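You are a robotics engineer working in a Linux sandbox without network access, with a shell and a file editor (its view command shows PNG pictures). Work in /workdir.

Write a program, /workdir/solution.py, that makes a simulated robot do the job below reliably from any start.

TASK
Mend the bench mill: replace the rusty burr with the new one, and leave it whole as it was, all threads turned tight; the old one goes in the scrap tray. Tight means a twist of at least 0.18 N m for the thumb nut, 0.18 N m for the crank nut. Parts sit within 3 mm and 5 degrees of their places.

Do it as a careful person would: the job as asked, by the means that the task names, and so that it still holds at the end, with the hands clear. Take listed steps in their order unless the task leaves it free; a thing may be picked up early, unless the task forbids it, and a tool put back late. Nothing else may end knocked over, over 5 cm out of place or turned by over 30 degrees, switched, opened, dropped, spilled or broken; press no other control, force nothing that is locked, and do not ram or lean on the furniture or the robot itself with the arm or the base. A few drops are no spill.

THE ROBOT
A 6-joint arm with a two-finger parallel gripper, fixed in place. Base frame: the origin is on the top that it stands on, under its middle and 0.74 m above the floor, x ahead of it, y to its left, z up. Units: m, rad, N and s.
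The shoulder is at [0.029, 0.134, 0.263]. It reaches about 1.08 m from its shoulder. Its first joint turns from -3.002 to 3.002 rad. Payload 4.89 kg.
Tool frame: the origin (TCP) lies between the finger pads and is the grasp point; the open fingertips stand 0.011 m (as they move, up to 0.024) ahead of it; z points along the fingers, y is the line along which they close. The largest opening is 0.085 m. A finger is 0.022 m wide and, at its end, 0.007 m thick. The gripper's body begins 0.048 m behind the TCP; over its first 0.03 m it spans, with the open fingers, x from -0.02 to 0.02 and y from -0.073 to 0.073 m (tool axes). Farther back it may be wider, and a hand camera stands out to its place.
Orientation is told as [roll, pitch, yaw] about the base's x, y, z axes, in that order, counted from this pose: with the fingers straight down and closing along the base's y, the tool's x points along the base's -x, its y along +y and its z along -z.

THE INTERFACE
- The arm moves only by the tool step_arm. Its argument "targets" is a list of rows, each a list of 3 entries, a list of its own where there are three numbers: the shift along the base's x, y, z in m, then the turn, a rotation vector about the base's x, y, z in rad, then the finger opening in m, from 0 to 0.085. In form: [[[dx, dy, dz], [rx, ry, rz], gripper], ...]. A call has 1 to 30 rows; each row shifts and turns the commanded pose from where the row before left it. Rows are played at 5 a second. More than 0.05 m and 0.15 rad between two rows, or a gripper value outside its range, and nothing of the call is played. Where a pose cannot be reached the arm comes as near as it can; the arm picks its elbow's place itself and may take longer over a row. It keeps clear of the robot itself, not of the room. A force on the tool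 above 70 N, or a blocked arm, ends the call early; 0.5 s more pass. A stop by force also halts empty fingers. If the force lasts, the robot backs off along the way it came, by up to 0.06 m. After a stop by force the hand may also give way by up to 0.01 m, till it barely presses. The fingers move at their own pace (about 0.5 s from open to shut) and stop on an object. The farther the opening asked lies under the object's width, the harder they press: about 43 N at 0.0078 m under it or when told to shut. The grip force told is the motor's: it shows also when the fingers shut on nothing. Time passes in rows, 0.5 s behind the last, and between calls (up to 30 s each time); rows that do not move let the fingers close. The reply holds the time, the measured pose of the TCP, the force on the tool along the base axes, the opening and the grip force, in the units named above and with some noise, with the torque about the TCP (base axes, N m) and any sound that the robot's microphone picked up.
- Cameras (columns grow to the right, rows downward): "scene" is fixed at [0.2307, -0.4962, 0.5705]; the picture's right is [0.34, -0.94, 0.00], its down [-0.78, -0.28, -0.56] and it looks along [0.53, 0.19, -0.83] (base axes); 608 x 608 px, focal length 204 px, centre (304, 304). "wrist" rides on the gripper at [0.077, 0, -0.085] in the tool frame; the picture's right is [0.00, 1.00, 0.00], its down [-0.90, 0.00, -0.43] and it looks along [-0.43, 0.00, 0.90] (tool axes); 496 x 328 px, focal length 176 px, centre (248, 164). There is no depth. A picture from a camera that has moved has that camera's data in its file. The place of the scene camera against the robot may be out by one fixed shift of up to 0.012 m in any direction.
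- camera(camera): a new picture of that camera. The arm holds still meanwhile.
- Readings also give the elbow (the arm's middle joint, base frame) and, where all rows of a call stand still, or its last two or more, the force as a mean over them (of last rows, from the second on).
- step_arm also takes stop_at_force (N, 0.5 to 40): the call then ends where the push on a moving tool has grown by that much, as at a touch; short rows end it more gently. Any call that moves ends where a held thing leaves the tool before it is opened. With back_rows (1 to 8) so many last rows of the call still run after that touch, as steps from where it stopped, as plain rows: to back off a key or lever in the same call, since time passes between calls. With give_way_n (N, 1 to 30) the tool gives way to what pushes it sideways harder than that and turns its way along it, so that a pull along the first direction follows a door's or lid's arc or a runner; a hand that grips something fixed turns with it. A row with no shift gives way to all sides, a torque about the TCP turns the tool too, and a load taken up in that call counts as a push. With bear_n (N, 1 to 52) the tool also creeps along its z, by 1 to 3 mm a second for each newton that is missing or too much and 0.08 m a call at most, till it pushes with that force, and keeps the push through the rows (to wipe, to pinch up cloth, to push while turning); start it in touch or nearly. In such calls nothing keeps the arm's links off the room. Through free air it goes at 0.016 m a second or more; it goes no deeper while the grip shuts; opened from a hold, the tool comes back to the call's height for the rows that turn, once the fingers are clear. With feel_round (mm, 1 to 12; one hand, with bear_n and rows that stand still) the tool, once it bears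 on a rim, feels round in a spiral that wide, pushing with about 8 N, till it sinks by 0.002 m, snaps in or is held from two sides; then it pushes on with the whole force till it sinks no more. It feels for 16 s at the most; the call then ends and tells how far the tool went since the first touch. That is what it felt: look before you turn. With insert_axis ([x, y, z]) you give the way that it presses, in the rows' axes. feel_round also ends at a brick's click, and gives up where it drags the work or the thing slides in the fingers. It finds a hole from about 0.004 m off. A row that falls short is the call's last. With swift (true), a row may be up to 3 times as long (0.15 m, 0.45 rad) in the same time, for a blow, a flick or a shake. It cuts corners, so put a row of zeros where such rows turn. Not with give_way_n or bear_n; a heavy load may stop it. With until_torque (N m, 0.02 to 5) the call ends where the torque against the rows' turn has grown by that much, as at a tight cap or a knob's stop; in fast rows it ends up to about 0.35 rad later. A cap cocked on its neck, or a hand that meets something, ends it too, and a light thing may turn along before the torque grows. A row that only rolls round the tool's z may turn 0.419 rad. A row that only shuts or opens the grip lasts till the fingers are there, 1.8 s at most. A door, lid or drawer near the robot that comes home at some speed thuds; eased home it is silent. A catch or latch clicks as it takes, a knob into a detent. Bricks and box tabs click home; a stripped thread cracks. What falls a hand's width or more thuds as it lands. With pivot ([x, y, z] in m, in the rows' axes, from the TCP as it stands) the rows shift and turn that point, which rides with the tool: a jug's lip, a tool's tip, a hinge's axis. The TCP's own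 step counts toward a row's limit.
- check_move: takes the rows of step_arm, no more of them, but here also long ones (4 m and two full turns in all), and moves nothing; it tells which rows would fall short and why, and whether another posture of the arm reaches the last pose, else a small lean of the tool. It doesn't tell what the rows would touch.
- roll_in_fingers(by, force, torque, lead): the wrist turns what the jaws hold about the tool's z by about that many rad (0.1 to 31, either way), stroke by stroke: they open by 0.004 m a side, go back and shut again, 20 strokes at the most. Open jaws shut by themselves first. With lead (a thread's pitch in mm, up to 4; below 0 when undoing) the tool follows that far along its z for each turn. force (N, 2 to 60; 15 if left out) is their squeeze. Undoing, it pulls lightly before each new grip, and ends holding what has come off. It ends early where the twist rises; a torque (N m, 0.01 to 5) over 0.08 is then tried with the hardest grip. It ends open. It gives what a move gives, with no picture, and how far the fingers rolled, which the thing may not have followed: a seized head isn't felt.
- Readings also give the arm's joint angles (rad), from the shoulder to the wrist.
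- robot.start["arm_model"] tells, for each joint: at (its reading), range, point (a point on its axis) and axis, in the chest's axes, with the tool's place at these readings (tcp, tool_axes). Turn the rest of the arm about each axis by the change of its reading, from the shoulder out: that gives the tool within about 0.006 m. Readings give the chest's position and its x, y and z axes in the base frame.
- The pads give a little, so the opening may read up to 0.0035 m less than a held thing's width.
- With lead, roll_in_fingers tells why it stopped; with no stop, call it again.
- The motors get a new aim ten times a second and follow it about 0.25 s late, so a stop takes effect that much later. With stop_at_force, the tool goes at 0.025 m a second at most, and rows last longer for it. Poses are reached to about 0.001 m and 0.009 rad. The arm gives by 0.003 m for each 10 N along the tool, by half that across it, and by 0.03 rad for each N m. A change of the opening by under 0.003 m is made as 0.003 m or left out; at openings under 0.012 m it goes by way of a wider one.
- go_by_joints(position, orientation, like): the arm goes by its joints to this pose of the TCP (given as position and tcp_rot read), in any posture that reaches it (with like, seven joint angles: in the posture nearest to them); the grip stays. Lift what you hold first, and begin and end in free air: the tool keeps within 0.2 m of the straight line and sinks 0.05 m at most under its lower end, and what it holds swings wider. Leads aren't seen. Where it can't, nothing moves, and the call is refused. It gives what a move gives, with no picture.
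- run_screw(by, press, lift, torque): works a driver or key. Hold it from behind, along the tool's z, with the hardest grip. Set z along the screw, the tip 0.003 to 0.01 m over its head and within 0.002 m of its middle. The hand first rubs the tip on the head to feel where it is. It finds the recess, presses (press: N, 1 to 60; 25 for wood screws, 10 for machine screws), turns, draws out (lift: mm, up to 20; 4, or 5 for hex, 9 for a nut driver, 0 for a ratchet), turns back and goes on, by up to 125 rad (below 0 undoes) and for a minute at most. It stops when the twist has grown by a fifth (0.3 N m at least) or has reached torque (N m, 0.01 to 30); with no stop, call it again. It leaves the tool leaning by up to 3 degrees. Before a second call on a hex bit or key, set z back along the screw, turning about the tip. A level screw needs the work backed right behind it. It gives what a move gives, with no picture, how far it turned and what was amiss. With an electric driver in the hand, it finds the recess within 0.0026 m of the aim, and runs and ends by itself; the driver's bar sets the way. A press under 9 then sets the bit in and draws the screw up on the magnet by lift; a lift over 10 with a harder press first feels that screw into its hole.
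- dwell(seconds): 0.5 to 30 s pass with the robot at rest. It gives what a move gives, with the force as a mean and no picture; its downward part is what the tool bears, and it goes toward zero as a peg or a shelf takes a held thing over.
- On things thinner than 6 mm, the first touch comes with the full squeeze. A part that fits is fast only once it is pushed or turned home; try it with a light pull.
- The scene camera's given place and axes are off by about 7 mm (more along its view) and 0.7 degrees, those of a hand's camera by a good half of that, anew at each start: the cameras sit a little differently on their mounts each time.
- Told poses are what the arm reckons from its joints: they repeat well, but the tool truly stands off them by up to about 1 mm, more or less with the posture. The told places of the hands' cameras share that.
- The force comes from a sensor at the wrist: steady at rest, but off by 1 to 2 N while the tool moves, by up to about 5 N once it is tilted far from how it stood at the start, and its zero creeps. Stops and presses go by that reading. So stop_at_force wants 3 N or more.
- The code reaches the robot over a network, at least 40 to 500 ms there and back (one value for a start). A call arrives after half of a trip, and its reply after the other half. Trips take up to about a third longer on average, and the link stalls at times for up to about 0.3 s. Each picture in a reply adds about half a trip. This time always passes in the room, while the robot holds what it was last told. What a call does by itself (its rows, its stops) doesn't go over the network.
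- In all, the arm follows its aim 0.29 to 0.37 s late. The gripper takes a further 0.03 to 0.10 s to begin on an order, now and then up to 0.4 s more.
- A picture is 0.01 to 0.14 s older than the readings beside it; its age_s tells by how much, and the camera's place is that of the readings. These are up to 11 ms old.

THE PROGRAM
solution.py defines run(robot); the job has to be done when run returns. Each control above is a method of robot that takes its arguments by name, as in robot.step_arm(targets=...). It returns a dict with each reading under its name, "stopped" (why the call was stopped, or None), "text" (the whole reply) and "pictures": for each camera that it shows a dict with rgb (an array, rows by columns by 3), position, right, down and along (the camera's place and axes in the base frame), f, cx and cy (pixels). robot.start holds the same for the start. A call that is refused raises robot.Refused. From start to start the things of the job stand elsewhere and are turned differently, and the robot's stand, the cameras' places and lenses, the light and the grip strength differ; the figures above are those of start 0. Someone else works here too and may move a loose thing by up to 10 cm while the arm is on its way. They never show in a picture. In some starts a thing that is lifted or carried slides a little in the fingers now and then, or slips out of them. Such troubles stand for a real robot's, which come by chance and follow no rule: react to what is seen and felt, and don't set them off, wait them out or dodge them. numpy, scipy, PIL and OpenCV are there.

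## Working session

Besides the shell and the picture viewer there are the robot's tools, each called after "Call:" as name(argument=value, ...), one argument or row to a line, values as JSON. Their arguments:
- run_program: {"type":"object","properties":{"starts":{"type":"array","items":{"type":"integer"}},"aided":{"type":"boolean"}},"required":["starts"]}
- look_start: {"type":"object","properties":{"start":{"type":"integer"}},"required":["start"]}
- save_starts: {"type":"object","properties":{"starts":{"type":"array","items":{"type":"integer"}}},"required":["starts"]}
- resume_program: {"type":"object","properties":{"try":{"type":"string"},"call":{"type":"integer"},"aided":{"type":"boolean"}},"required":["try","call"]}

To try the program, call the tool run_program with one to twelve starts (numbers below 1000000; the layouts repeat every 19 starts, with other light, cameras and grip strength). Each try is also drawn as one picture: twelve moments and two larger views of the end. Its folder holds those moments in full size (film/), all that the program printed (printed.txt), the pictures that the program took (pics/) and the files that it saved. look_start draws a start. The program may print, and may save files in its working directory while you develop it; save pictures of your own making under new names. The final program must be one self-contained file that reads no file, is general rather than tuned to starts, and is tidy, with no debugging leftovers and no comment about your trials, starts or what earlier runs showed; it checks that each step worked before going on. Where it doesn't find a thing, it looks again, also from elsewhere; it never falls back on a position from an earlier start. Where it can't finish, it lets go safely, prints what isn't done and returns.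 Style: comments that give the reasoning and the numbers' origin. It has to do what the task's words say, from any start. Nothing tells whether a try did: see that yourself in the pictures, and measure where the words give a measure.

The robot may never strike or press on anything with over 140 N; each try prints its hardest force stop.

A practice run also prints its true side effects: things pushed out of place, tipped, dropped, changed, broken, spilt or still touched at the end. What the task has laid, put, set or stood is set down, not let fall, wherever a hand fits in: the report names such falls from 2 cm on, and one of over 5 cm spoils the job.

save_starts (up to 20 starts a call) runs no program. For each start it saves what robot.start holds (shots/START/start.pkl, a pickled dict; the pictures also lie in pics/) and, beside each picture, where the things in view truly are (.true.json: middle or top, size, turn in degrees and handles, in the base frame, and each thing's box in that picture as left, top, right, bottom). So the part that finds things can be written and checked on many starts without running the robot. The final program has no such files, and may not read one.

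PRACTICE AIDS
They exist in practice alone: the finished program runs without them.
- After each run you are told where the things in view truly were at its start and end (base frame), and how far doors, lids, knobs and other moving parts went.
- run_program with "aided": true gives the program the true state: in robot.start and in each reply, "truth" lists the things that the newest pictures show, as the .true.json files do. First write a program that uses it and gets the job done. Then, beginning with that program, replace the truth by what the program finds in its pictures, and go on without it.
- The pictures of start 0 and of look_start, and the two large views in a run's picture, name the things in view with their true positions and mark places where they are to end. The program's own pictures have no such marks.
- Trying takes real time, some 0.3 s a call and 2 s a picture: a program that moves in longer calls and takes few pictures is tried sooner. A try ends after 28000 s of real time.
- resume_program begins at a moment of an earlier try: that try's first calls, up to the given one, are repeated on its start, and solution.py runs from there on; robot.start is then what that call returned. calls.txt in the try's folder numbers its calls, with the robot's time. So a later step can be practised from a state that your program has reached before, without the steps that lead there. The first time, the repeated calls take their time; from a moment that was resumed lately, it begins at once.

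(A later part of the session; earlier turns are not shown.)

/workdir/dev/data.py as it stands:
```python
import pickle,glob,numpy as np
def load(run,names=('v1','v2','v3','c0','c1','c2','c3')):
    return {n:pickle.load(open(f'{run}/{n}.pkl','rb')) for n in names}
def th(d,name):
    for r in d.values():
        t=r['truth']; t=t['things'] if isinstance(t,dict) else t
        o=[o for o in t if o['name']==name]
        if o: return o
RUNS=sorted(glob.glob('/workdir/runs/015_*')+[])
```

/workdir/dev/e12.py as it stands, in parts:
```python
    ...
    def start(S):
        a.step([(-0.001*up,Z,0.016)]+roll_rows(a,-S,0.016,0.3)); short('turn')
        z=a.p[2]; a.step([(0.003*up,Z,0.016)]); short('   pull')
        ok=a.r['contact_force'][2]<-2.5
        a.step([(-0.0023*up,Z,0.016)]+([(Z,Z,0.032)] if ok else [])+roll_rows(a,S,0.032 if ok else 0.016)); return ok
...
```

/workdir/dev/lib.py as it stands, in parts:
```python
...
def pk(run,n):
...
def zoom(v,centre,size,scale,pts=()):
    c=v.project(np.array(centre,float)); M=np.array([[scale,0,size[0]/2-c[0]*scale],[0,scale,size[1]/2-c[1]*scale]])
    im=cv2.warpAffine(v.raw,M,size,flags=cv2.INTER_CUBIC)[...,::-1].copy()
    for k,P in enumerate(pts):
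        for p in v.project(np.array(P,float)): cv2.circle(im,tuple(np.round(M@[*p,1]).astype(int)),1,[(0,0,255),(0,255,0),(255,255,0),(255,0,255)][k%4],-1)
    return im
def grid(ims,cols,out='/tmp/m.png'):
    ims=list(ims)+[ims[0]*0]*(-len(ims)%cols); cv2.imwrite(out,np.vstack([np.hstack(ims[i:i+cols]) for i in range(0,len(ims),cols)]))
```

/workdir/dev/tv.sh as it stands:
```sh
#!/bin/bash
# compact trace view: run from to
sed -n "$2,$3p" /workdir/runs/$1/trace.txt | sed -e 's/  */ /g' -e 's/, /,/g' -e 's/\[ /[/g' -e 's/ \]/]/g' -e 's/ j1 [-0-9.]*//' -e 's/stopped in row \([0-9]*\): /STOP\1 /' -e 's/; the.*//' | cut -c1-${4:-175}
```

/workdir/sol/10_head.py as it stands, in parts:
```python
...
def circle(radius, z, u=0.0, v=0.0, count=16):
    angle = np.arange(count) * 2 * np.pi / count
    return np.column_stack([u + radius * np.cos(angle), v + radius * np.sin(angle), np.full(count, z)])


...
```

Call:
run_program(
  starts=[105,106],
  aided=true,
)

```text
start 105: the program ran to its end; ended at 1327 s after 931 calls; force stops 0; side effects: none; picture: runs/025_start105/film.png
truly, at the start (base frame, m): bench mill middle [0.427, -0.364, 0.089], turned -25.0 degrees; grinding cone middle [0.427, -0.364, 0.086], turned -25.0 degrees; burr middle [0.212, -0.544, 0.011], turned -171.0 degrees; copper hopper middle [0.427, -0.364, 0.123], turned -25.0 degrees; mill crank middle [0.445, -0.325, 0.172], turned 65.0 degrees; thumb nut middle [0.362, -0.334, 0.112], turned -25.0 degrees; thumb nut middle [0.493, -0.394, 0.112], turned -25.0 degrees; crank nut middle [0.427, -0.364, 0.174], turned -25.0 degrees; rusty burr middle [0.427, -0.364, 0.087], turned -25.0 degrees; burr scrap top [0.652, -0.38, 0.004], turned 0.0 degrees
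truly, at the end (base frame, m): bench mill middle [0.427, -0.363, 0.089], turned -25.0 degrees; grinding cone middle [0.427, -0.364, 0.086], turned -25.0 degrees; burr middle [0.427, -0.363, 0.087], turned 52.0 degrees; copper hopper middle [0.838, 0.034, 0.025], turned -18.0 degrees; mill crank middle [0.547, -0.231, 0.019], turned 18.0 degrees; thumb nut middle [0.547, -0.504, 0.008], turned 50.0 degrees; thumb nut middle [0.916, 0.017, 0.014], turned 83.0 degrees; crank nut middle [0.447, -0.524, 0.008], turned 144.0 degrees; rusty burr middle [0.652, -0.376, 0.015], turned 17.0 degrees; burr scrap top [0.652, -0.38, 0.004], turned 0.0 degrees; leaflet middle [0.499, -0.085, 0.133], turned 8.0 degrees
Trouble: the thumb nut slipped out of the fingers.
Trouble: the hopper slipped out of the fingers.
Trouble: the hopper is not on the table, so it has dropped onto its post.
Trouble: the rusty burr slipped out of the fingers.
Trouble: the rusty burr is not on the table, so it has dropped onto its post.
Trouble: the rusty burr slipped out of the fingers.
Trouble: the rusty burr is not on the table, so it has dropped onto its post.
Trouble: the new burr slipped out of the fingers.
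Trouble: the new burr is not on the table, so it has dropped onto its post.
Trouble: the new burr slipped out of the fingers.
Trouble: the new burr does not go home.
Trouble: the hopper slipped out of the fingers.
Trouble: the hopper is not on the table, so it has dropped onto its post.
Trouble: the place for the hopper is not clear.
Trouble: the place for the hopper is not clear.
Trouble: the place for the hopper is not clear.
Trouble: the place for the hopper is not clear.
Trouble: the place for the hopper is not clear.
Trouble: the place for the hopper is not clear.
The job is not done: eight tries at a step failed. crank nut: table, not mill, crank: table, not mill, thumb nut: table, not mill, thumb nut: table, not mill, hopper: hand, not mill
sim end 1326.8

start 106: the program ran to its end; ended at 1432 s after 634 calls; force stops 0; side effects: none; picture: runs/025_start106/film.png
truly, at the start (base frame, m): bench mill middle [0.468, -0.348, 0.089], turned 13.0 degrees; grinding cone middle [0.468, -0.348, 0.086], turned 13.0 degrees; burr middle [0.268, -0.341, 0.011], turned 102.0 degrees; copper hopper middle [0.468, -0.348, 0.123], turned 13.0 degrees; mill crank middle [0.459, -0.307, 0.173], turned 103.0 degrees; thumb nut middle [0.398, -0.365, 0.112], turned 13.0 degrees; thumb nut middle [0.538, -0.331, 0.112], turned 13.0 degrees; crank nut middle [0.468, -0.348, 0.174], turned 13.0 degrees; rusty burr middle [0.468, -0.348, 0.087], turned 13.0 degrees; burr scrap top [0.702, -0.38, 0.004], turned 0.0 degrees; white grounds cup middle [0.587, -0.595, 0.019], turned -14.0 degrees
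truly, at the end (base frame, m): bench mill middle [0.465, -0.348, 0.089], turned 12.0 degrees; burr middle [0.465, -0.347, 0.087], turned 137.0 degrees; copper hopper middle [0.466, -0.348, 0.123], turned 12.0 degrees; mill crank middle [0.381, -0.195, 0.019], turned 129.0 degrees; thumb nut middle [0.395, -0.362, 0.112], turned 108.0 degrees; thumb nut middle [0.498, -0.491, 0.008], turned 153.0 degrees; crank nut middle [0.47, -0.488, 0.008], turned -145.0 degrees; rusty burr middle [0.703, -0.381, 0.015], turned 20.0 degrees; burr scrap top [0.702, -0.38, 0.004], turned 0.0 degrees; leaflet middle [0.645, -0.07, 0.133], turned -1.0 degrees
Trouble: the thumb nut slipped out of the fingers.
Trouble: the thumb nut is not on the table, so it has dropped onto its post.
Trouble: the hopper slipped out of the fingers.
Trouble: the hopper is not on the table, so it has dropped onto its post.
Trouble: the hopper slipped out of the fingers.
Trouble: the rusty burr slipped out of the fingers.
Trouble: the rusty burr is not on the table, so it has dropped onto its post.
Trouble: the new burr slipped out of the fingers.
Trouble: the new burr is not on the table, so it has dropped onto its post.
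Trouble: the hopper slipped out of the fingers.
Trouble: the hopper is not on the table, so it has dropped onto its post.
Trouble: the fingers met something on the way down to the thumb nut.
Trouble: the thumb nut has slid off the hand's axis.
Trouble: the thumb nut slipped out of the fingers.
Trouble: the thumb nut is nowhere to be seen.
Trouble: the thumb nut is nowhere to be seen.
Trouble: the thumb nut is nowhere to be seen.
Trouble: the thumb nut is nowhere to be seen.
Trouble: the thumb nut is nowhere to be seen.
The job is not done: eight tries at a step failed. crank nut: table, not mill, crank: table, not mill, thumb nut: lost, not mill
sim end 1431.9
```

```bash
cd /workdir; for r in 025_start105 025_start106; do echo $r; grep -n "DROP\|TROUBLE\|held thing\|^==" runs/$r/trace.txt | sed -e 's/  */ /g' -e 's/, /,/g' -e 's/ F \[.*stopped in/ /' | cut -c1-130 | awk '!(/not clear|nowhere/ && c[substr($0,length($0)-12)]++>1)'; done
```

```text
025_start105
1:== survey
42:== take_off crank nut
80:== take_off crank
94:== take_off thumb nut
159:** DROP thumb nut lift
161:!! TROUBLE the thumb nut slipped out of the fingers
201:== take_off thumb nut
271:== take_off hopper
288:** DROP hopper lift
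290:!! TROUBLE the hopper slipped out of the fingers
316:!! TROUBLE the hopper is not on the table,so it has dropped onto its post
333:== scrap rusty burr
353:** DROP rusty burr lift
355:!! TROUBLE the rusty burr slipped out of the fingers
377:!! TROUBLE the rusty burr is not on the table,so it has dropped onto its post
391:#287 737.4 feel_to<feel_to [ 427.3 -367.2 137. ] [0.0,0.63,-1.391]  row 11: the held thing left the tool; the commanded pose i
392:!! TROUBLE the rusty burr slipped out of the fingers
414:!! TROUBLE the rusty burr is not on the table,so it has dropped onto its post
437:== put_on new burr
463:** DROP new burr over
465:!! TROUBLE the new burr slipped out of the fingers
484:!! TROUBLE the new burr is not on the table,so it has dropped onto its post
517:#371 919.9 go<travel [ 669. -247.1 174.1] [0.005,0.625,-1.11]  row 4: the held thing left the tool; the commanded pose is now 
518:!! TROUBLE the new burr slipped out of the fingers
572:!! TROUBLE the new burr does not go home
609:== put_on hopper
635:** DROP hopper over
637:!! TROUBLE the hopper slipped out of the fingers
670:!! TROUBLE the hopper is not on the table,so it has dropped onto its post
685:!! TROUBLE the place for the hopper is not clear
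690:!! TROUBLE the place for the hopper is not clear
711:!! TROUBLE eight tries at a step failed
712:== withdraw
025_start106
1:== survey
42:== take_off crank nut
80:== take_off crank
94:== take_off thumb nut
159:** DROP thumb nut lift
161:!! TROUBLE the thumb nut slipped out of the fingers
201:!! TROUBLE the thumb nut is not on the table,so it has dropped onto its post
226:== take_off thumb nut
296:== take_off hopper
313:** DROP hopper lift
315:!! TROUBLE the hopper slipped out of the fingers
334:!! TROUBLE the hopper is not on the table,so it has dropped onto its post
347:#278 669.5 go<travel [ 704. -510.7 241.7] [-0.002,0.008,-0.248]  row 10: the held thing left the tool; the commanded pose is n
348:!! TROUBLE the hopper slipped out of the fingers
362:== scrap rusty burr
382:** DROP rusty burr lift
384:!! TROUBLE the rusty burr slipped out of the fingers
406:!! TROUBLE the rusty burr is not on the table,so it has dropped onto its post
429:== put_on new burr
455:** DROP new burr over
457:!! TROUBLE the new burr slipped out of the fingers
476:!! TROUBLE the new burr is not on the table,so it has dropped onto its post
524:== put_on hopper
550:** DROP hopper over
552:!! TROUBLE the hopper slipped out of the fingers
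571:!! TROUBLE the hopper is not on the table,so it has dropped onto its post
617:== screw_on thumb nut
710:== screw_on thumb nut
736:!! TROUBLE the fingers met something on the way down to the thumb nut
767:!! TROUBLE the thumb nut has slid off the hand's axis
792:#572 1283.5 go<travel [ 563. -461.7 203.8] [-0.003,-0.002,1.48]  row 6: the held thing left the tool; the commanded pose is no
793:!! TROUBLE the thumb nut slipped out of the fingers
815:!! TROUBLE the arm did not get to where it was sent
826:!! TROUBLE the thumb nut is nowhere to be seen
847:!! TROUBLE the arm did not get to where it was sent
858:!! TROUBLE the thumb nut is nowhere to be seen
879:!! TROUBLE the arm did not get to where it was sent
911:!! TROUBLE the arm did not get to where it was sent
943:!! TROUBLE the arm did not get to where it was sent
955:!! TROUBLE eight tries at a step failed
956:== withdraw
```

```bash
cd /workdir; f(){ dev/tv.sh $1 $2 $3 190 | awk '!(/fit s(pot|ee)/ && p~/fit s(pot|ee)/){print} {p=$0}'; }; f 025_start105 159 200; echo ...; f 025_start105 540 574; echo ...; f 025_start105 671 700
```

```text
** DROP thumb nut lift
#128 355.8 take_off<persist [493.1 -394.7 175.1] [-0.002,-0.005,0.344] F [-0.1,-0.4,0.2] Mz 0.01 w 0.0149 
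!! TROUBLE the thumb nut slipped out of the fingers
#129 357.1 recover<persist [493.1 -394.7 175.1] [-0.002,-0.005,0.344] F [-0.3,-0.9,0.1] Mz 0.0 w 0.0288 
#130 360.0 feel_to<feel_to [493. -394.2 205.6] [-0.002,-0.005,0.344] F [-0.1,-0.2,0.8] Mz -0.01 w 0.0288 stop_at_force 
#131 361.1 go<go_height [492.6 -393.8 250.1] [-0.002,-0.005,0.344] F [-0.5,-0.6,0.3] Mz -0.01 w 0.0288 
#132 367.2 go<travel [553.1 -327.8 299.7] [0.0,-0.003,-2.308] F [-0.6,-0.5,0.7] Mz -0.01 w 0.0848 
#133 PIC look_at<lookouts ('thumb nut',[0.493,-0.394,0.118],72.0,0)
 search spot<find [(0.78,[503.0,-351.0,0.0]),(0.73,[453.0,-329.0,0.0])]
#134 371.6 go<travel [573.3 -435.1 299.7] [-0.003,-0.002,2.677] F [-0.2,-0.3,0.6] Mz -0.02 w 0.0848 
#135 PIC look_at<lookouts
 search spot<find [(0.5,[479.0,-435.0,0.0]),(0.49,[515.0,-359.0,0.0])]
#136 376.6 go<travel [583.4 -294.9 450.6] [-0.002,0.0,-2.308] F [0.0,-0.1,0.6] Mz 0.0 w 0.0848 
#137 PIC look_at<lookouts
 search spot<find [(0.95,[587.0,-217.0,0.0]),(0.65,[283.0,-361.0,0.0])]
 fit spot<find [587.1 -216.7 0.] -> [582.85 -216.03 0.] 0.49 
#138 381.1 go<travel [612.9 -455.3 450.1] [-0.004,-0.002,2.675] F [-0.4,0.4,0.5] Mz 0.0 w 0.0848 
#139 PIC look_at<lookouts
 search spot<find [(0.9,[585.0,-213.0,0.0]),(0.63,[275.0,-291.0,0.0])]
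 fit spot<find [585.1 -212.7 0.] -> [586.85 -215.74 0.] 0.63 
#140 387.5 go<travel [420.8 -280.5 450.1] [0.0,0.002,-1.005] F [-0.3,-0.5,0.2] Mz 0.0 w 0.0848 
#141 PIC look_at<lookouts
 search spot<find [(0.81,[589.0,-219.0,0.0]),(0.58,[525.0,-447.0,0.0])]
 fit spot<find [589.1 -218.7 0.] -> [589.56 -219.78 0.] 0.73 
...
 fit spot<pick [662. -251.6 0.] -> [660.39 -254.49 0.1] 0.99 
#382 939.7 go<pick [661.3 -256.9 81.9] [-0.002,0.63,-1.307] F [4.1,-0.6,1.0] Mz 0.32 w 0.0648 
#383 944.0 feel_to<feel_to [661.5 -257.2 32.3] [-0.004,0.63,-1.307] F [3.8,-0.8,0.8] Mz 0.31 w 0.0648 stop_at_force 
#384 945.4 grasp<pick [661.6 -257.3 32.4] [-0.004,0.63,-1.307] F [3.9,-1.0,1.2] Mz 0.28 w 0.0496 
#385 949.3 go<travel [427.4 -367.2 222.2] [-0.006,0.63,-1.394] F [4.1,0.0,-0.1] Mz 0.33 w 0.0496 
#386 PIC see_between_fingers<put_on ('burr',[0.427,-0.363,0.201],75.0,0)
 fit see_between_fingers<put_on [426.8 -364.1 335.1] -> [426.63 -364.03 335.12] 0.90 
#387 952.0 go<travel [427.5 -367.1 218.2] [-0.006,0.63,-1.394] F [3.8,-0.1,-0.2] Mz 0.3 w 0.0496 
#388 958.9 feel_to<feel_to [427.2 -367.1 129.3] [-0.006,0.63,-1.394] F [3.7,-0.3,0.1] Mz 0.28 w 0.0492 stop_at_force 
#389 961.3 feel_to<feel_to [427.5 -367.2 112.4] [-0.006,0.63,-1.394] F [3.3,-0.1,-0.6] Mz 0.27 w 0.0492 stop_at_force STOP8 the force on the tool changed by as much as was asked
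#390 962.4 go<go_height [427.4 -367. 117.1] [0.005,0.633,-1.389] F [3.7,-0.2,-0.6] Mz 0.29 w 0.0492 
#391 963.5 go<insert [428.1 -369. 118.3] [0.005,0.633,-1.389] F [3.7,-0.5,-1.2] Mz 0.28 w 0.0492 
#392 965.1 feel_to<feel_to [428. -368.4 113.1] [0.003,0.633,-1.389] F [3.5,-0.2,-0.3] Mz 0.27 w 0.0492 stop_at_force STOP4 the force on the tool changed by as much as was asked
#393 966.2 go<go_height [428.4 -369. 118.7] [0.003,0.633,-1.389] F [3.5,-0.5,-0.6] Mz 0.25 w 0.0492 
#394 967.3 go<insert [427.2 -365.8 118.3] [0.003,0.633,-1.398] F [3.7,-0.8,-1.0] Mz 0.28 w 0.0492 
#395 969.2 feel_to<feel_to [427.4 -366.3 110.7] [0.003,0.633,-1.398] F [3.5,-0.8,1.4] Mz 0.28 w 0.0492 stop_at_force STOP5 the force on the tool changed by as much as was asked
#396 970.3 go<go_height [427.5 -365.7 115.6] [-0.006,0.63,-1.403] F [3.7,-0.4,-1.4] Mz 0.28 w 0.0492 
#397 971.4 go<insert [428.5 -367. 115.7] [-0.002,0.623,-1.395] F [3.3,-0.5,-0.4] Mz 0.28 w 0.0492 
#398 972.9 feel_to<feel_to [428.1 -366.9 112.2] [-0.002,0.625,-1.395] F [4.0,-0.2,-0.8] Mz 0.31 w 0.0492 stop_at_force STOP4 the force on the tool changed by as much as was asked
#399 974.0 go<go_height [428.6 -367.5 117.4] [-0.002,0.625,-1.395] F [3.9,-0.5,-0.9] Mz 0.3 w 0.0492 
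#400 975.2 go<insert [427.2 -367.4 116.9] [-0.002,0.625,-1.395] F [4.3,-0.3,-0.4] Mz 0.32 w 0.0492 
#401 976.9 feel_to<feel_to [427.7 -367.1 111.4] [-0.002,0.625,-1.395] F [3.6,-0.7,1.4] Mz 0.25 w 0.0492 stop_at_force STOP5 the force on the tool changed by as much as was asked
!! TROUBLE the new burr does not go home
#402 979.8 feel_to<feel_to [426.6 -367.1 141.5] [0.007,0.629,-1.389] F [3.6,-0.2,-1.2] Mz 0.26 w 0.0492 stop_at_force 
#403 981.3 go<go_height [427.4 -367.6 249.9] [0.004,0.632,-1.393] F [3.9,-0.3,-1.3] Mz 0.3 w 0.0492 
...
#448 1083.8 recover<persist [360.3 -247. 449.9] [0.0,0.003,-1.054] F [-0.2,0.2,1.3] Mz 0.02 w 0.0853 
#449 1086.7 feel_to<feel_to [360.3 -247.1 479.8] [0.0,0.003,-1.054] F [0.0,0.4,0.6] Mz -0.02 w 0.0853 stop_at_force 
#450 1087.8 go<go_height [360.3 -247. 479.7] [0.0,0.003,-1.054] F [0.0,0.0,0.8] Mz -0.01 w 0.0853 
#451 1091.8 go<travel [426.2 -364.2 249.8] [-0.002,0.002,-0.435] F [0.0,-0.4,1.2] Mz 0.02 w 0.0853 
#452 PIC hover<take_off
 fit hover<take_off [426.6 -364. 335.1] -> [426.81 -364.01 334.94] 0.93 
#453 1093.3 go<reach_in [426.6 -364.7 250.] [-0.002,0.004,-0.435] F [0.0,0.3,1.4] Mz 0.01 w 0.0853 
#454 1094.7 go<go_height [426.6 -364.5 187.1] [0.0,0.004,-0.435] F [0.1,-0.5,1.0] Mz 0.02 w 0.0853 
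#455 1098.4 feel_to<feel_to [426.9 -364.6 147.] [-0.002,0.002,-0.435] F [-0.7,0.3,1.6] Mz 0.0 w 0.0853 stop_at_force 
#456 1099.7 grasp<take_off [427.2 -363.9 147.2] [0.0,0.004,-0.433] F [1.4,2.5,0.9] Mz 0.03 w 0.0756 
#457 1102.6 feel_to<feel_to [426.6 -364.6 176.6] [-0.002,0.004,-0.435] F [-0.2,-0.2,-4.0] Mz -0.01 w 0.0756 stop_at_force 
#458 1103.9 go<go_height [426.9 -364.5 239.3] [-0.002,0.004,-0.435] F [-0.3,0.1,-3.5] Mz -0.02 w 0.0756 
#460 1108.4 go<travel [647. -564.8 93.] [-0.004,-0.002,-1.447] F [0.1,-0.1,-3.2] Mz 0.02 w 0.0756 
#461 1113.3 feel_to<feel_to [646.9 -564.8 36.7] [-0.005,-0.002,-1.447] F [0.4,0.0,-3.1] Mz 0.01 w 0.0756 stop_at_force 
!! TROUBLE the place for the hopper is not clear
#462 1116.4 feel_to<feel_to [647.6 -564.7 67.3] [0.004,0.004,-1.456] F [-0.9,-0.1,-4.1] Mz -0.01 w 0.0756 stop_at_force 
#463 1118.3 go<go_height [647.1 -564.9 250.1] [0.002,0.004,-1.456] F [-0.2,0.1,-3.9] Mz -0.01 w 0.0756 
#465 1123.3 go<travel [747.6 -244.8 93.8] [0.003,0.004,-0.009] F [0.0,0.0,-3.0] Mz 0.01 w 0.0756 
#466 1128.1 feel_to<feel_to [747.1 -244.5 37.5] [0.003,0.004,-0.009] F [0.1,-0.2,-2.9] Mz 0.01 w 0.0756 stop_at_force 
!! TROUBLE the place for the hopper is not clear
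#467 1131.2 feel_to<feel_to [747.4 -244.7 66.7] [0.003,0.004,-0.009] F [0.2,-0.2,-3.8] Mz -0.01 w 0.0756 stop_at_force 
#468 1133.1 go<go_height [747.4 -244.9 250.] [0.003,0.004,-0.009] F [-0.1,-0.5,-4.1] Mz -0.01 w 0.0756 
#470 1138.1 go<travel [807.2 -404.8 93.4] [-0.002,0.0,1.438] F [-0.1,-0.4,-3.1] Mz 0.01 w 0.0756 
#471 1142.9 feel_to<feel_to [807.7 -405.1 36.7] [-0.002,0.0,1.438] F [-0.4,0.0,-2.5] Mz 0.03 w 0.0756 stop_at_force 
!! TROUBLE the place for the hopper is not clear
#472 1146.0 feel_to<feel_to [807.6 -405. 67.] [-0.002,0.0,1.438] F [-0.2,-0.5,-3.9] Mz 0.0 w 0.0756 stop_at_force 
#473 1147.9 go<go_height [807.5 -404.8 249.7] [0.0,0.0,1.438] F [-0.3,-0.5,-4.1] Mz 0.01 w 0.0756 
#540 1168.9 go<travel [867. -245.2 94.] [0.0,-0.003,1.644] F [-0.5,-0.3,-3.0] Mz 0.02 w 0.0756 
#541 1173.6 feel_to<feel_to [867. -245.4 37.6] [-0.002,-0.007,1.644] F [-0.2,-0.5,-1.6] Mz 0.03 w 0.0756 stop_at_force 
!! TROUBLE the place for the hopper is not clear
```

```bash
cd /workdir; f(){ dev/tv.sh $1 $2 $3 190 | awk '!(/fit s(pot|ee)/ && p~/fit s(pot|ee)/){print} {p=$0}'; }; f 025_start106 345 361; echo ...; f 025_start106 710 826
```

```text
#266 664.0 feel_to<feel_to [468.8 -347.4 177.2] [0.0,0.004,0.234] F [-0.3,0.2,-5.0] Mz -0.01 w 0.076 stop_at_force 
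#267 665.3 go<go_height [468.9 -347.3 239.] [0.0,0.004,0.234] F [0.1,0.0,-5.1] Mz -0.03 w 0.076 
#278 669.5 go<travel [704. -510.7 241.7] [-0.002,0.008,-0.248] F [-0.5,0.6,0.0] Mz -0.01 w 0.0664 STOP10 the held thing left the tool
!! TROUBLE the hopper slipped out of the fingers
#279 670.8 recover<persist [704. -510.8 241.8] [-0.002,0.007,-0.248] F [-0.5,0.4,-0.3] Mz -0.01 w 0.0803 
#280 673.6 feel_to<feel_to [704. -510.7 271.5] [-0.002,0.007,-0.248] F [-0.1,0.3,-0.6] Mz 0.02 w 0.0803 stop_at_force 
#281 674.6 go<go_height [704. -510.7 271.6] [-0.002,0.007,-0.248] F [-0.3,0.4,-0.8] Mz 0.02 w 0.0803 
#282 679.5 go<travel [759.9 -439.9 299.9] [0.0,0.0,-2.241] F [-0.3,-0.2,-0.5] Mz 0.01 w 0.0851 
#283 PIC look_at<lookouts ('copper hopper',[0.641,-0.49,0.025],-3.0,0) ('thumb nut',[0.581,-0.428,0.008],52.0,0)
 search spot<find [(0.94,[642.0,-483.0,175.0]),(0.66,[620.0,-491.0,175.0])]
 fit spot<find [642. -482.7 -5.] -> [641.06 -488.68 -3.32] 1.00 
...
== screw_on thumb nut
#530 1207.0 go<travel [539.2 -329.7 249.6] [0.003,0.0,0.244] F [-0.7,0.0,-0.4] Mz -0.01 w 0.0848 
#531 PIC hover<screw_on ('bench mill',[0.468,-0.346,0.089],13.0,0) ('grinding cone',[0.467,-0.346,0.086],13.0,0) ('burr',[0.468,-0.346,0.087],138.0,0) ('thumb nut',[0.397,-0.363,0.112],109.0
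 fit hover<screw_on [469.9 -346.8 13.2] -> [468.61 -345.97 12.84] 1.00 
#533 1211.2 go<travel [589. -467.6 86.3] [0.003,0.002,-0.383] F [-0.5,-0.1,-0.1] Mz 0.01 w 0.0499 
#534 PIC pick<screw_on
 search spot<pick [(1.0,[581.0,-428.0,0.0]),(0.52,[561.0,-368.0,0.0])]
 fit spot<pick [580.9 -427.8 0.] -> [581.11 -428.03 0.] 0.98 
#536 1214.5 go<travel [581.3 -428. 86.3] [0.002,-0.002,0.164] F [-0.6,-0.1,-0.1] Mz 0.01 w 0.0499 
#537 PIC pick<screw_on
 search spot<pick [(1.0,[581.0,-428.0,0.0]),(0.79,[557.0,-366.0,0.0])]
 fit spot<pick [581.1 -428. 0.] -> [580.97 -427.91 0.] 0.98 
#538 1216.6 go<pick [580.6 -427.4 76.1] [0.002,-0.002,0.164] F [-0.6,0.1,-0.8] Mz 0.02 w 0.04 
#539 1219.6 feel_to<feel_to [581.3 -428.7 49.5] [0.003,-0.002,0.164] F [-0.1,-1.3,-0.2] Mz -0.01 w 0.0397 stop_at_force STOP12 the force on the tool changed by as much as was asked
!! TROUBLE the fingers met something on the way down to the thumb nut
#540 1220.8 recover<persist [581. -429.1 51.3] [0.007,-0.002,0.164] F [0.9,-4.2,2.6] Mz -0.04 w 0.0531 
#541 1223.7 feel_to<feel_to [581.8 -427.9 79.8] [0.002,-0.002,0.164] F [-0.4,0.1,-0.1] Mz -0.02 w 0.0536 stop_at_force 
#542 1225.3 go<go_height [581.1 -427.2 250.4] [0.002,-0.002,0.164] F [-0.4,-0.4,-0.6] Mz -0.02 w 0.0536 
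#543 1228.0 go<travel [537.2 -328.9 250.3] [-0.002,0.0,0.225] F [-0.1,-0.5,-0.4] Mz -0.03 w 0.0851 
#544 PIC hover<screw_on ('copper hopper',[0.468,-0.346,0.123],14.0,0) ('thumb nut',[0.398,-0.362,0.112],109.0,0)
 fit hover<screw_on [468.6 -346. 12.8] -> [467.81 -345.27 13.23] 0.99 
#546 1233.8 go<travel [580.6 -427.2 86.4] [-0.002,0.005,-1.405] F [-0.3,-0.3,-0.4] Mz 0.0 w 0.0504 
#547 PIC pick<screw_on
 search spot<pick [(0.8,[579.0,-422.0,0.0]),(0.27,[485.0,-466.0,0.0])]
 fit spot<pick [579. -421.9 0.] -> [579.25 -423.2 -0.] 0.35 
#548 1235.8 go<pick [580.6 -427.1 76.5] [-0.002,0.005,-1.405] F [-0.7,0.1,0.0] Mz 0.02 w 0.0403 
#549 1240.1 feel_to<feel_to [580.8 -427.4 27.3] [-0.002,0.005,-1.405] F [-0.4,-0.3,-0.7] Mz 0.02 w 0.0403 stop_at_force 
#550 1241.3 grasp<pick [580.7 -427.4 27.3] [-0.002,0.005,-1.405] F [-0.2,-0.2,-0.1] Mz 0.02 w 0.0259 
#551 1243.4 pick<screw_on [585.5 -425.9 27.6] [-0.005,0.018,0.152] F [14.4,1.1,-2.5] Mz -0.73 w 0.0397 
#552 1244.6 grasp<pick [584.9 -425.2 28.6] [-0.005,0.016,0.148] F [10.9,5.6,2.9] Mz -0.66 w 0.0259 
#553 1248.5 go<travel [536.3 -327.4 151.3] [0.0,0.0,1.012] F [-0.3,-0.4,-0.9] Mz 0.0 w 0.0259 
#554 PIC see_between_fingers<screw_on ('bench mill',[0.465,-0.348,0.089],12.0,0) ('grinding cone',[0.465,-0.347,0.086],12.0,0) ('burr',[0.465,-0.347,0.087],137.0,0) ('copper hopper',[0.466,-
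 fit see_between_fingers<screw_on [536.7 -328.6 0.] -> [535.08 -326.78 -0.] 0.31 
!! TROUBLE the thumb nut has slid off the hand's axis
#555 1251.6 feel_to<feel_to [536.3 -327.2 181.7] [0.0,0.0,1.012] F [-0.2,-0.1,-1.2] Mz 0.0 w 0.0259 stop_at_force 
#556 1252.9 go<go_height [536.6 -327.3 250.2] [0.0,0.0,1.012] F [-0.8,0.2,-0.9] Mz -0.02 w 0.0259 
#558 1256.9 go<travel [569.2 -468.1 70.9] [0.002,0.0,0.11] F [-0.8,-0.3,-0.7] Mz 0.02 w 0.0259 
#559 1261.1 feel_to<feel_to [569.6 -468.1 28.6] [0.002,0.0,0.11] F [-0.2,-0.5,0.1] Mz 0.0 w 0.0259 stop_at_force STOP17 the force on the tool changed by as much as was asked
#560 1262.3 set_down<park [569.6 -468. 28.5] [0.002,0.0,0.11] F [-0.7,-0.2,-0.4] Mz 0.01 w 0.04 
#561 1263.6 go<go_height [569.6 -468. 76.5] [-0.005,0.005,0.11] F [-0.6,-0.3,-0.6] Mz 0.0 w 0.04 
#562 1266.8 go<travel [535.9 -328.4 249.5] [-0.002,0.004,0.229] F [-0.5,0.0,-0.7] Mz 0.0 w 0.0851 
#563 PIC hover<screw_on ('thumb nut',[0.565,-0.469,0.008],49.0,0)
 fit hover<screw_on [467.8 -345.3 13.2] -> [465.27 -347.22 11.73] 0.98 
#565 1270.8 go<travel [567.8 -467.7 85.9] [-0.005,0.0,-0.063] F [-0.4,-0.1,-0.1] Mz 0.0 w 0.0504 
#566 PIC pick<screw_on
 search spot<pick [(1.0,[565.0,-468.0,0.0]),(0.76,[563.0,-356.0,0.0])]
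 fit spot<pick [564.9 -467.8 0.] -> [565.26 -468.55 0.01] 1.00 
#567 1272.8 go<pick [564.9 -468.5 76.3] [-0.005,0.0,-0.061] F [-0.4,-0.1,-0.3] Mz 0.0 w 0.0403 
#568 1277.1 feel_to<feel_to [564.9 -468.4 26.5] [-0.005,0.0,-0.063] F [-0.8,0.4,0.2] Mz 0.0 w 0.0403 stop_at_force 
#569 1278.3 grasp<pick [564.9 -468.4 26.6] [-0.005,0.0,-0.063] F [-0.7,0.2,0.1] Mz 0.01 w 0.0256 
#570 1280.4 pick<screw_on [565. -468.4 26.4] [-0.005,0.0,1.504] F [-0.9,0.1,-0.1] Mz 0.01 w 0.0403 
#571 1281.6 grasp<pick [565. -468.4 26.4] [-0.005,0.0,1.506] F [-0.9,1.1,-0.2] Mz 0.0 w 0.0256 
#572 1283.5 go<travel [563. -461.7 203.8] [-0.003,-0.002,1.48] F [-0.7,-0.1,-0.3] Mz -0.01 w 0.0144 STOP6 the held thing left the tool
!! TROUBLE the thumb nut slipped out of the fingers
#573 1284.7 recover<persist [562.9 -461.5 203.7] [-0.003,-0.002,1.48] F [-0.6,-0.3,-0.8] Mz 0.0 w 0.0285 
#574 1287.5 feel_to<feel_to [563. -461.2 234.2] [-0.003,-0.002,1.48] F [-0.3,0.3,-0.9] Mz -0.04 w 0.0285 stop_at_force 
#575 1288.6 go<go_height [563.1 -461. 249.6] [-0.003,-0.002,1.48] F [-0.5,0.2,-0.7] Mz -0.01 w 0.0285 
#576 1295.5 go<travel [620. -400. 299.6] [-0.004,-0.002,-2.05] F [-0.6,0.3,-0.9] Mz -0.01 w 0.0848 
#577 1297.3 go<travel [623.8 -394.9 299.6] [-0.003,-0.002,-2.311] F [-0.4,-0.1,-0.2] Mz -0.02 w 0.0848 
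#578 PIC look_at<lookouts ('thumb nut',[0.498,-0.491,0.008],153.0,180) ('crank nut',[0.47,-0.488,0.008],-145.0,0)
 search spot<find [(0.9,[501.0,-486.0,0.0]),(0.48,[569.0,-382.0,0.0])]
#579 1301.4 go<travel [643. -502.2 299.7] [-0.002,0.002,2.67] F [-0.8,0.3,-0.4] Mz -0.01 w 0.0848 
#580 PIC look_at<lookouts
 search spot<find [(0.93,[503.0,-492.0,0.0]),(0.52,[481.0,-488.0,0.0])]
#581 1306.1 go<travel [654.2 -361.9 449.8] [0.002,0.0,-2.314] F [0.0,0.4,-0.2] Mz -0.01 w 0.0848 
#582 PIC look_at<lookouts
 search spot<find [(0.94,[349.0,-158.0,0.0]),(0.9,[501.0,-486.0,0.0])]
 fit spot<find [349. -157.7 0.] -> [348.52 -159.03 -0.] 0.65 
#583 1309.7 go<travel [681.3 -517.3 448.9] [0.004,0.005,2.709] F [-0.6,0.9,-0.6] Mz 0.0 w 0.0848 
!! TROUBLE the arm did not get to where it was sent
#584 1315.4 go<travel [491.7 -346.7 450.4] [0.0,0.0,-1.014] F [-0.5,0.2,-0.2] Mz 0.01 w 0.0848 
#585 PIC look_at<lookouts
 search spot<find [(0.81,[353.0,-162.0,0.0]),(0.69,[499.0,-490.0,0.0])]
 fit spot<find [353. -161.7 0.] -> [351.66 -164.68 0.] 0.41 
!! TROUBLE the thumb nut is nowhere to be seen
```

```bash
cd /workdir; cat > /tmp/b.py <<'P'
exec(open('/workdir/dev/lib.py').read())
ims=[]
for n in (578,580): ims.append(zoom(pk('025_start106',n),[0.485,-0.49,0.008],(400,300),7))
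v=pk('025_start106',537); ims.append(zoom(v,[0.581,-0.428,0.008],(400,300),3))
v=pk('025_start106',566); ims.append(zoom(v,[0.47,-0.488,0.008],(400,300),6))
v=pk('025_start105',386); ims.append(zoom(v,[0.427,-0.363,0.2],(400,300),2))
v=pk('025_start105',141); ims.append(zoom(v,[0.57,-0.22,0.01],(400,300),6,[circle(0.013,0.012,0.5896,-0.2198)]))
grid(ims,3)
P
python3 /tmp/b.py; python3 - <<'P'
import pickle,glob
f=sorted(glob.glob('/workdir/shots/0/start.pkl'))[0]; d=pickle.load(open(f,'rb')); 
for k,v in d['arm_model'].items(): print(k,v)
P
grep -h "nut\|burr\|crank" shots/0/pics/*.true.json shots/0/*.true.json 2>/dev/null | head -3 | cut -c1-1500
```

```text
at [0.22864, 0.25796, 0.0, 1.5146, 1.77291, 1.57027, 0.22846]
range [[-2.96706, 2.96706], [-1.65806, 1.95477], [0.0, 0.0], [0.03491, 2.86234], [-1.15192, 4.76475], [-2.96706, 2.96706], [-3.05433, 3.05433]]
point [[0.06, 0.0, 0.0], [0.0287, 0.1344, 0.0], [0.0287, 0.1344, 0.0], [0.164, 0.0314, 0.411], [0.5381, 0.1185, 0.3324], [0.5093, 0.2421, 0.3324], [0.6067, 0.2649, 0.2324]]
axis [[0.0, 0.0, 1.0], [-0.2267, 0.974, 0.0], [0.0, 0.0, 0.0], [-0.2267, 0.974, 0.0], [0.2267, -0.974, 0.0], [-0.974, -0.2267, -0.0002], [0.0001, 0.0006, -1.0]]
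slides [False, False, False, False, False, False, False]
tcp [0.6067, 0.265, 0.0903]
tool_axes [[-1.0, -0.0002, -0.0001], [-0.0002, 1.0, 0.0006], [0.0001, 0.0006, -1.0]]
{"time_s": 0.0, "things": [{"name": "bench mill", "centre": [0.435, -0.452, 0.089], "size": [0.208, 0.132, 0.178], "yaw": -5.0, "tilt": 0, "foot_top_z": [0.0, 0.178], "box": [273, 311, 345, 402]}, {"name": "grinding cone", "centre": [0.435, -0.452, 0.086], "size": [0.03, 0.03, 0.02], "yaw": -5.0, "tilt": 0, "foot_top_z": [0.076, 0.096], "box": [307, 340, 319, 348]}, {"name": "burr", "centre": [0.264, -0.538, 0.011], "size": [0.05, 0.05, 0.022], "yaw": 171.0, "tilt": 0, "foot_top_z": [0.0, 0.022], "box": [313, 422, 335, 448]}, {"name": "copper hopper", "centre": [0.435, -0.452, 0.123], "size": [0.176, 0.076, 0.05], "yaw": -5.0, "tilt": 0, "foot_top_z": [0.098, 0.148], "box": [285, 309, 337, 381]}, {"name": "mill crank", "centre": [0.438, -0.41, 0.173], "size": [0.107, 0.024, 0.037], "yaw": 85.0, "tilt": 0, "foot_top_z": [0.154, 0.191], "box": [274, 306, 319, 336]}, {"name": "thumb nut", "centre": [0.363, -0.446, 0.112], "size": [0.026, 0.026, 0.016], "yaw": -5.0, "tilt": 0, "foot_top_z": [0.104, 0.12], "box": [294, 360, 306, 373]}, {"name": "thumb nut", "centre": [0.507, -0.458, 0.112], "size": [0.026, 0.026, 0.016], "yaw": -5.0, "tilt": 0, "foot_top_z": [0.104, 0.12], "box": [319, 310, 329, 320]}, {"name": "crank nut", "centre": [0.435, -0.452, 0.174], "size": [0.026, 0.026, 0.016], "yaw": -5.0, "tilt": 0, "foot_top_z": [0.166, 0.182], "box": [308, 320, 321, 333]}, {"name": "rusty burr", "centre": [0.435, -0.452, 0.087], "size": [0.05, 0.05, 0.022], "yaw": -5.0, "tilt": 0, "f
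{"time_s": 0.0, "things": [{"name": "bench mill", "centre": [0.435, -0.452, 0.089], "size": [0.208, 0.132, 0.178], "yaw": -5.0, "tilt": 0, "foot_top_z": [0.0, 0.178]}, {"name": "grinding cone", "centre": [0.435, -0.452, 0.086], "size": [0.03, 0.03, 0.02], "yaw": -5.0, "tilt": 0, "foot_top_z": [0.076, 0.096]}, {"name": "burr", "centre": [0.264, -0.538, 0.011], "size": [0.05, 0.05, 0.022], "yaw": 171.0, "tilt": 0, "foot_top_z": [0.0, 0.022]}, {"name": "copper hopper", "centre": [0.435, -0.452, 0.123], "size": [0.176, 0.076, 0.05], "yaw": -5.0, "tilt": 0, "foot_top_z": [0.098, 0.148]}, {"name": "mill crank", "centre": [0.438, -0.41, 0.173], "size": [0.107, 0.024, 0.037], "yaw": 85.0, "tilt": 0, "foot_top_z": [0.154, 0.191]}, {"name": "thumb nut", "centre": [0.363, -0.446, 0.112], "size": [0.026, 0.026, 0.016], "yaw": -5.0, "tilt": 0, "foot_top_z": [0.104, 0.12]}, {"name": "thumb nut", "centre": [0.507, -0.458, 0.112], "size": [0.026, 0.026, 0.016], "yaw": -5.0, "tilt": 0, "foot_top_z": [0.104, 0.12]}, {"name": "crank nut", "centre": [0.435, -0.452, 0.174], "size": [0.026, 0.026, 0.016], "yaw": -5.0, "tilt": 0, "foot_top_z": [0.166, 0.182]}, {"name": "rusty burr", "centre": [0.435, -0.452, 0.087], "size": [0.05, 0.05, 0.022], "yaw": -5.0, "tilt": 0, "foot_top_z": [0.076, 0.098]}, {"name": "burr scrap", "top": [0.652, -0.38, 0.004], "size": [0.134, 0.104], "yaw": 0.0}]}
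```

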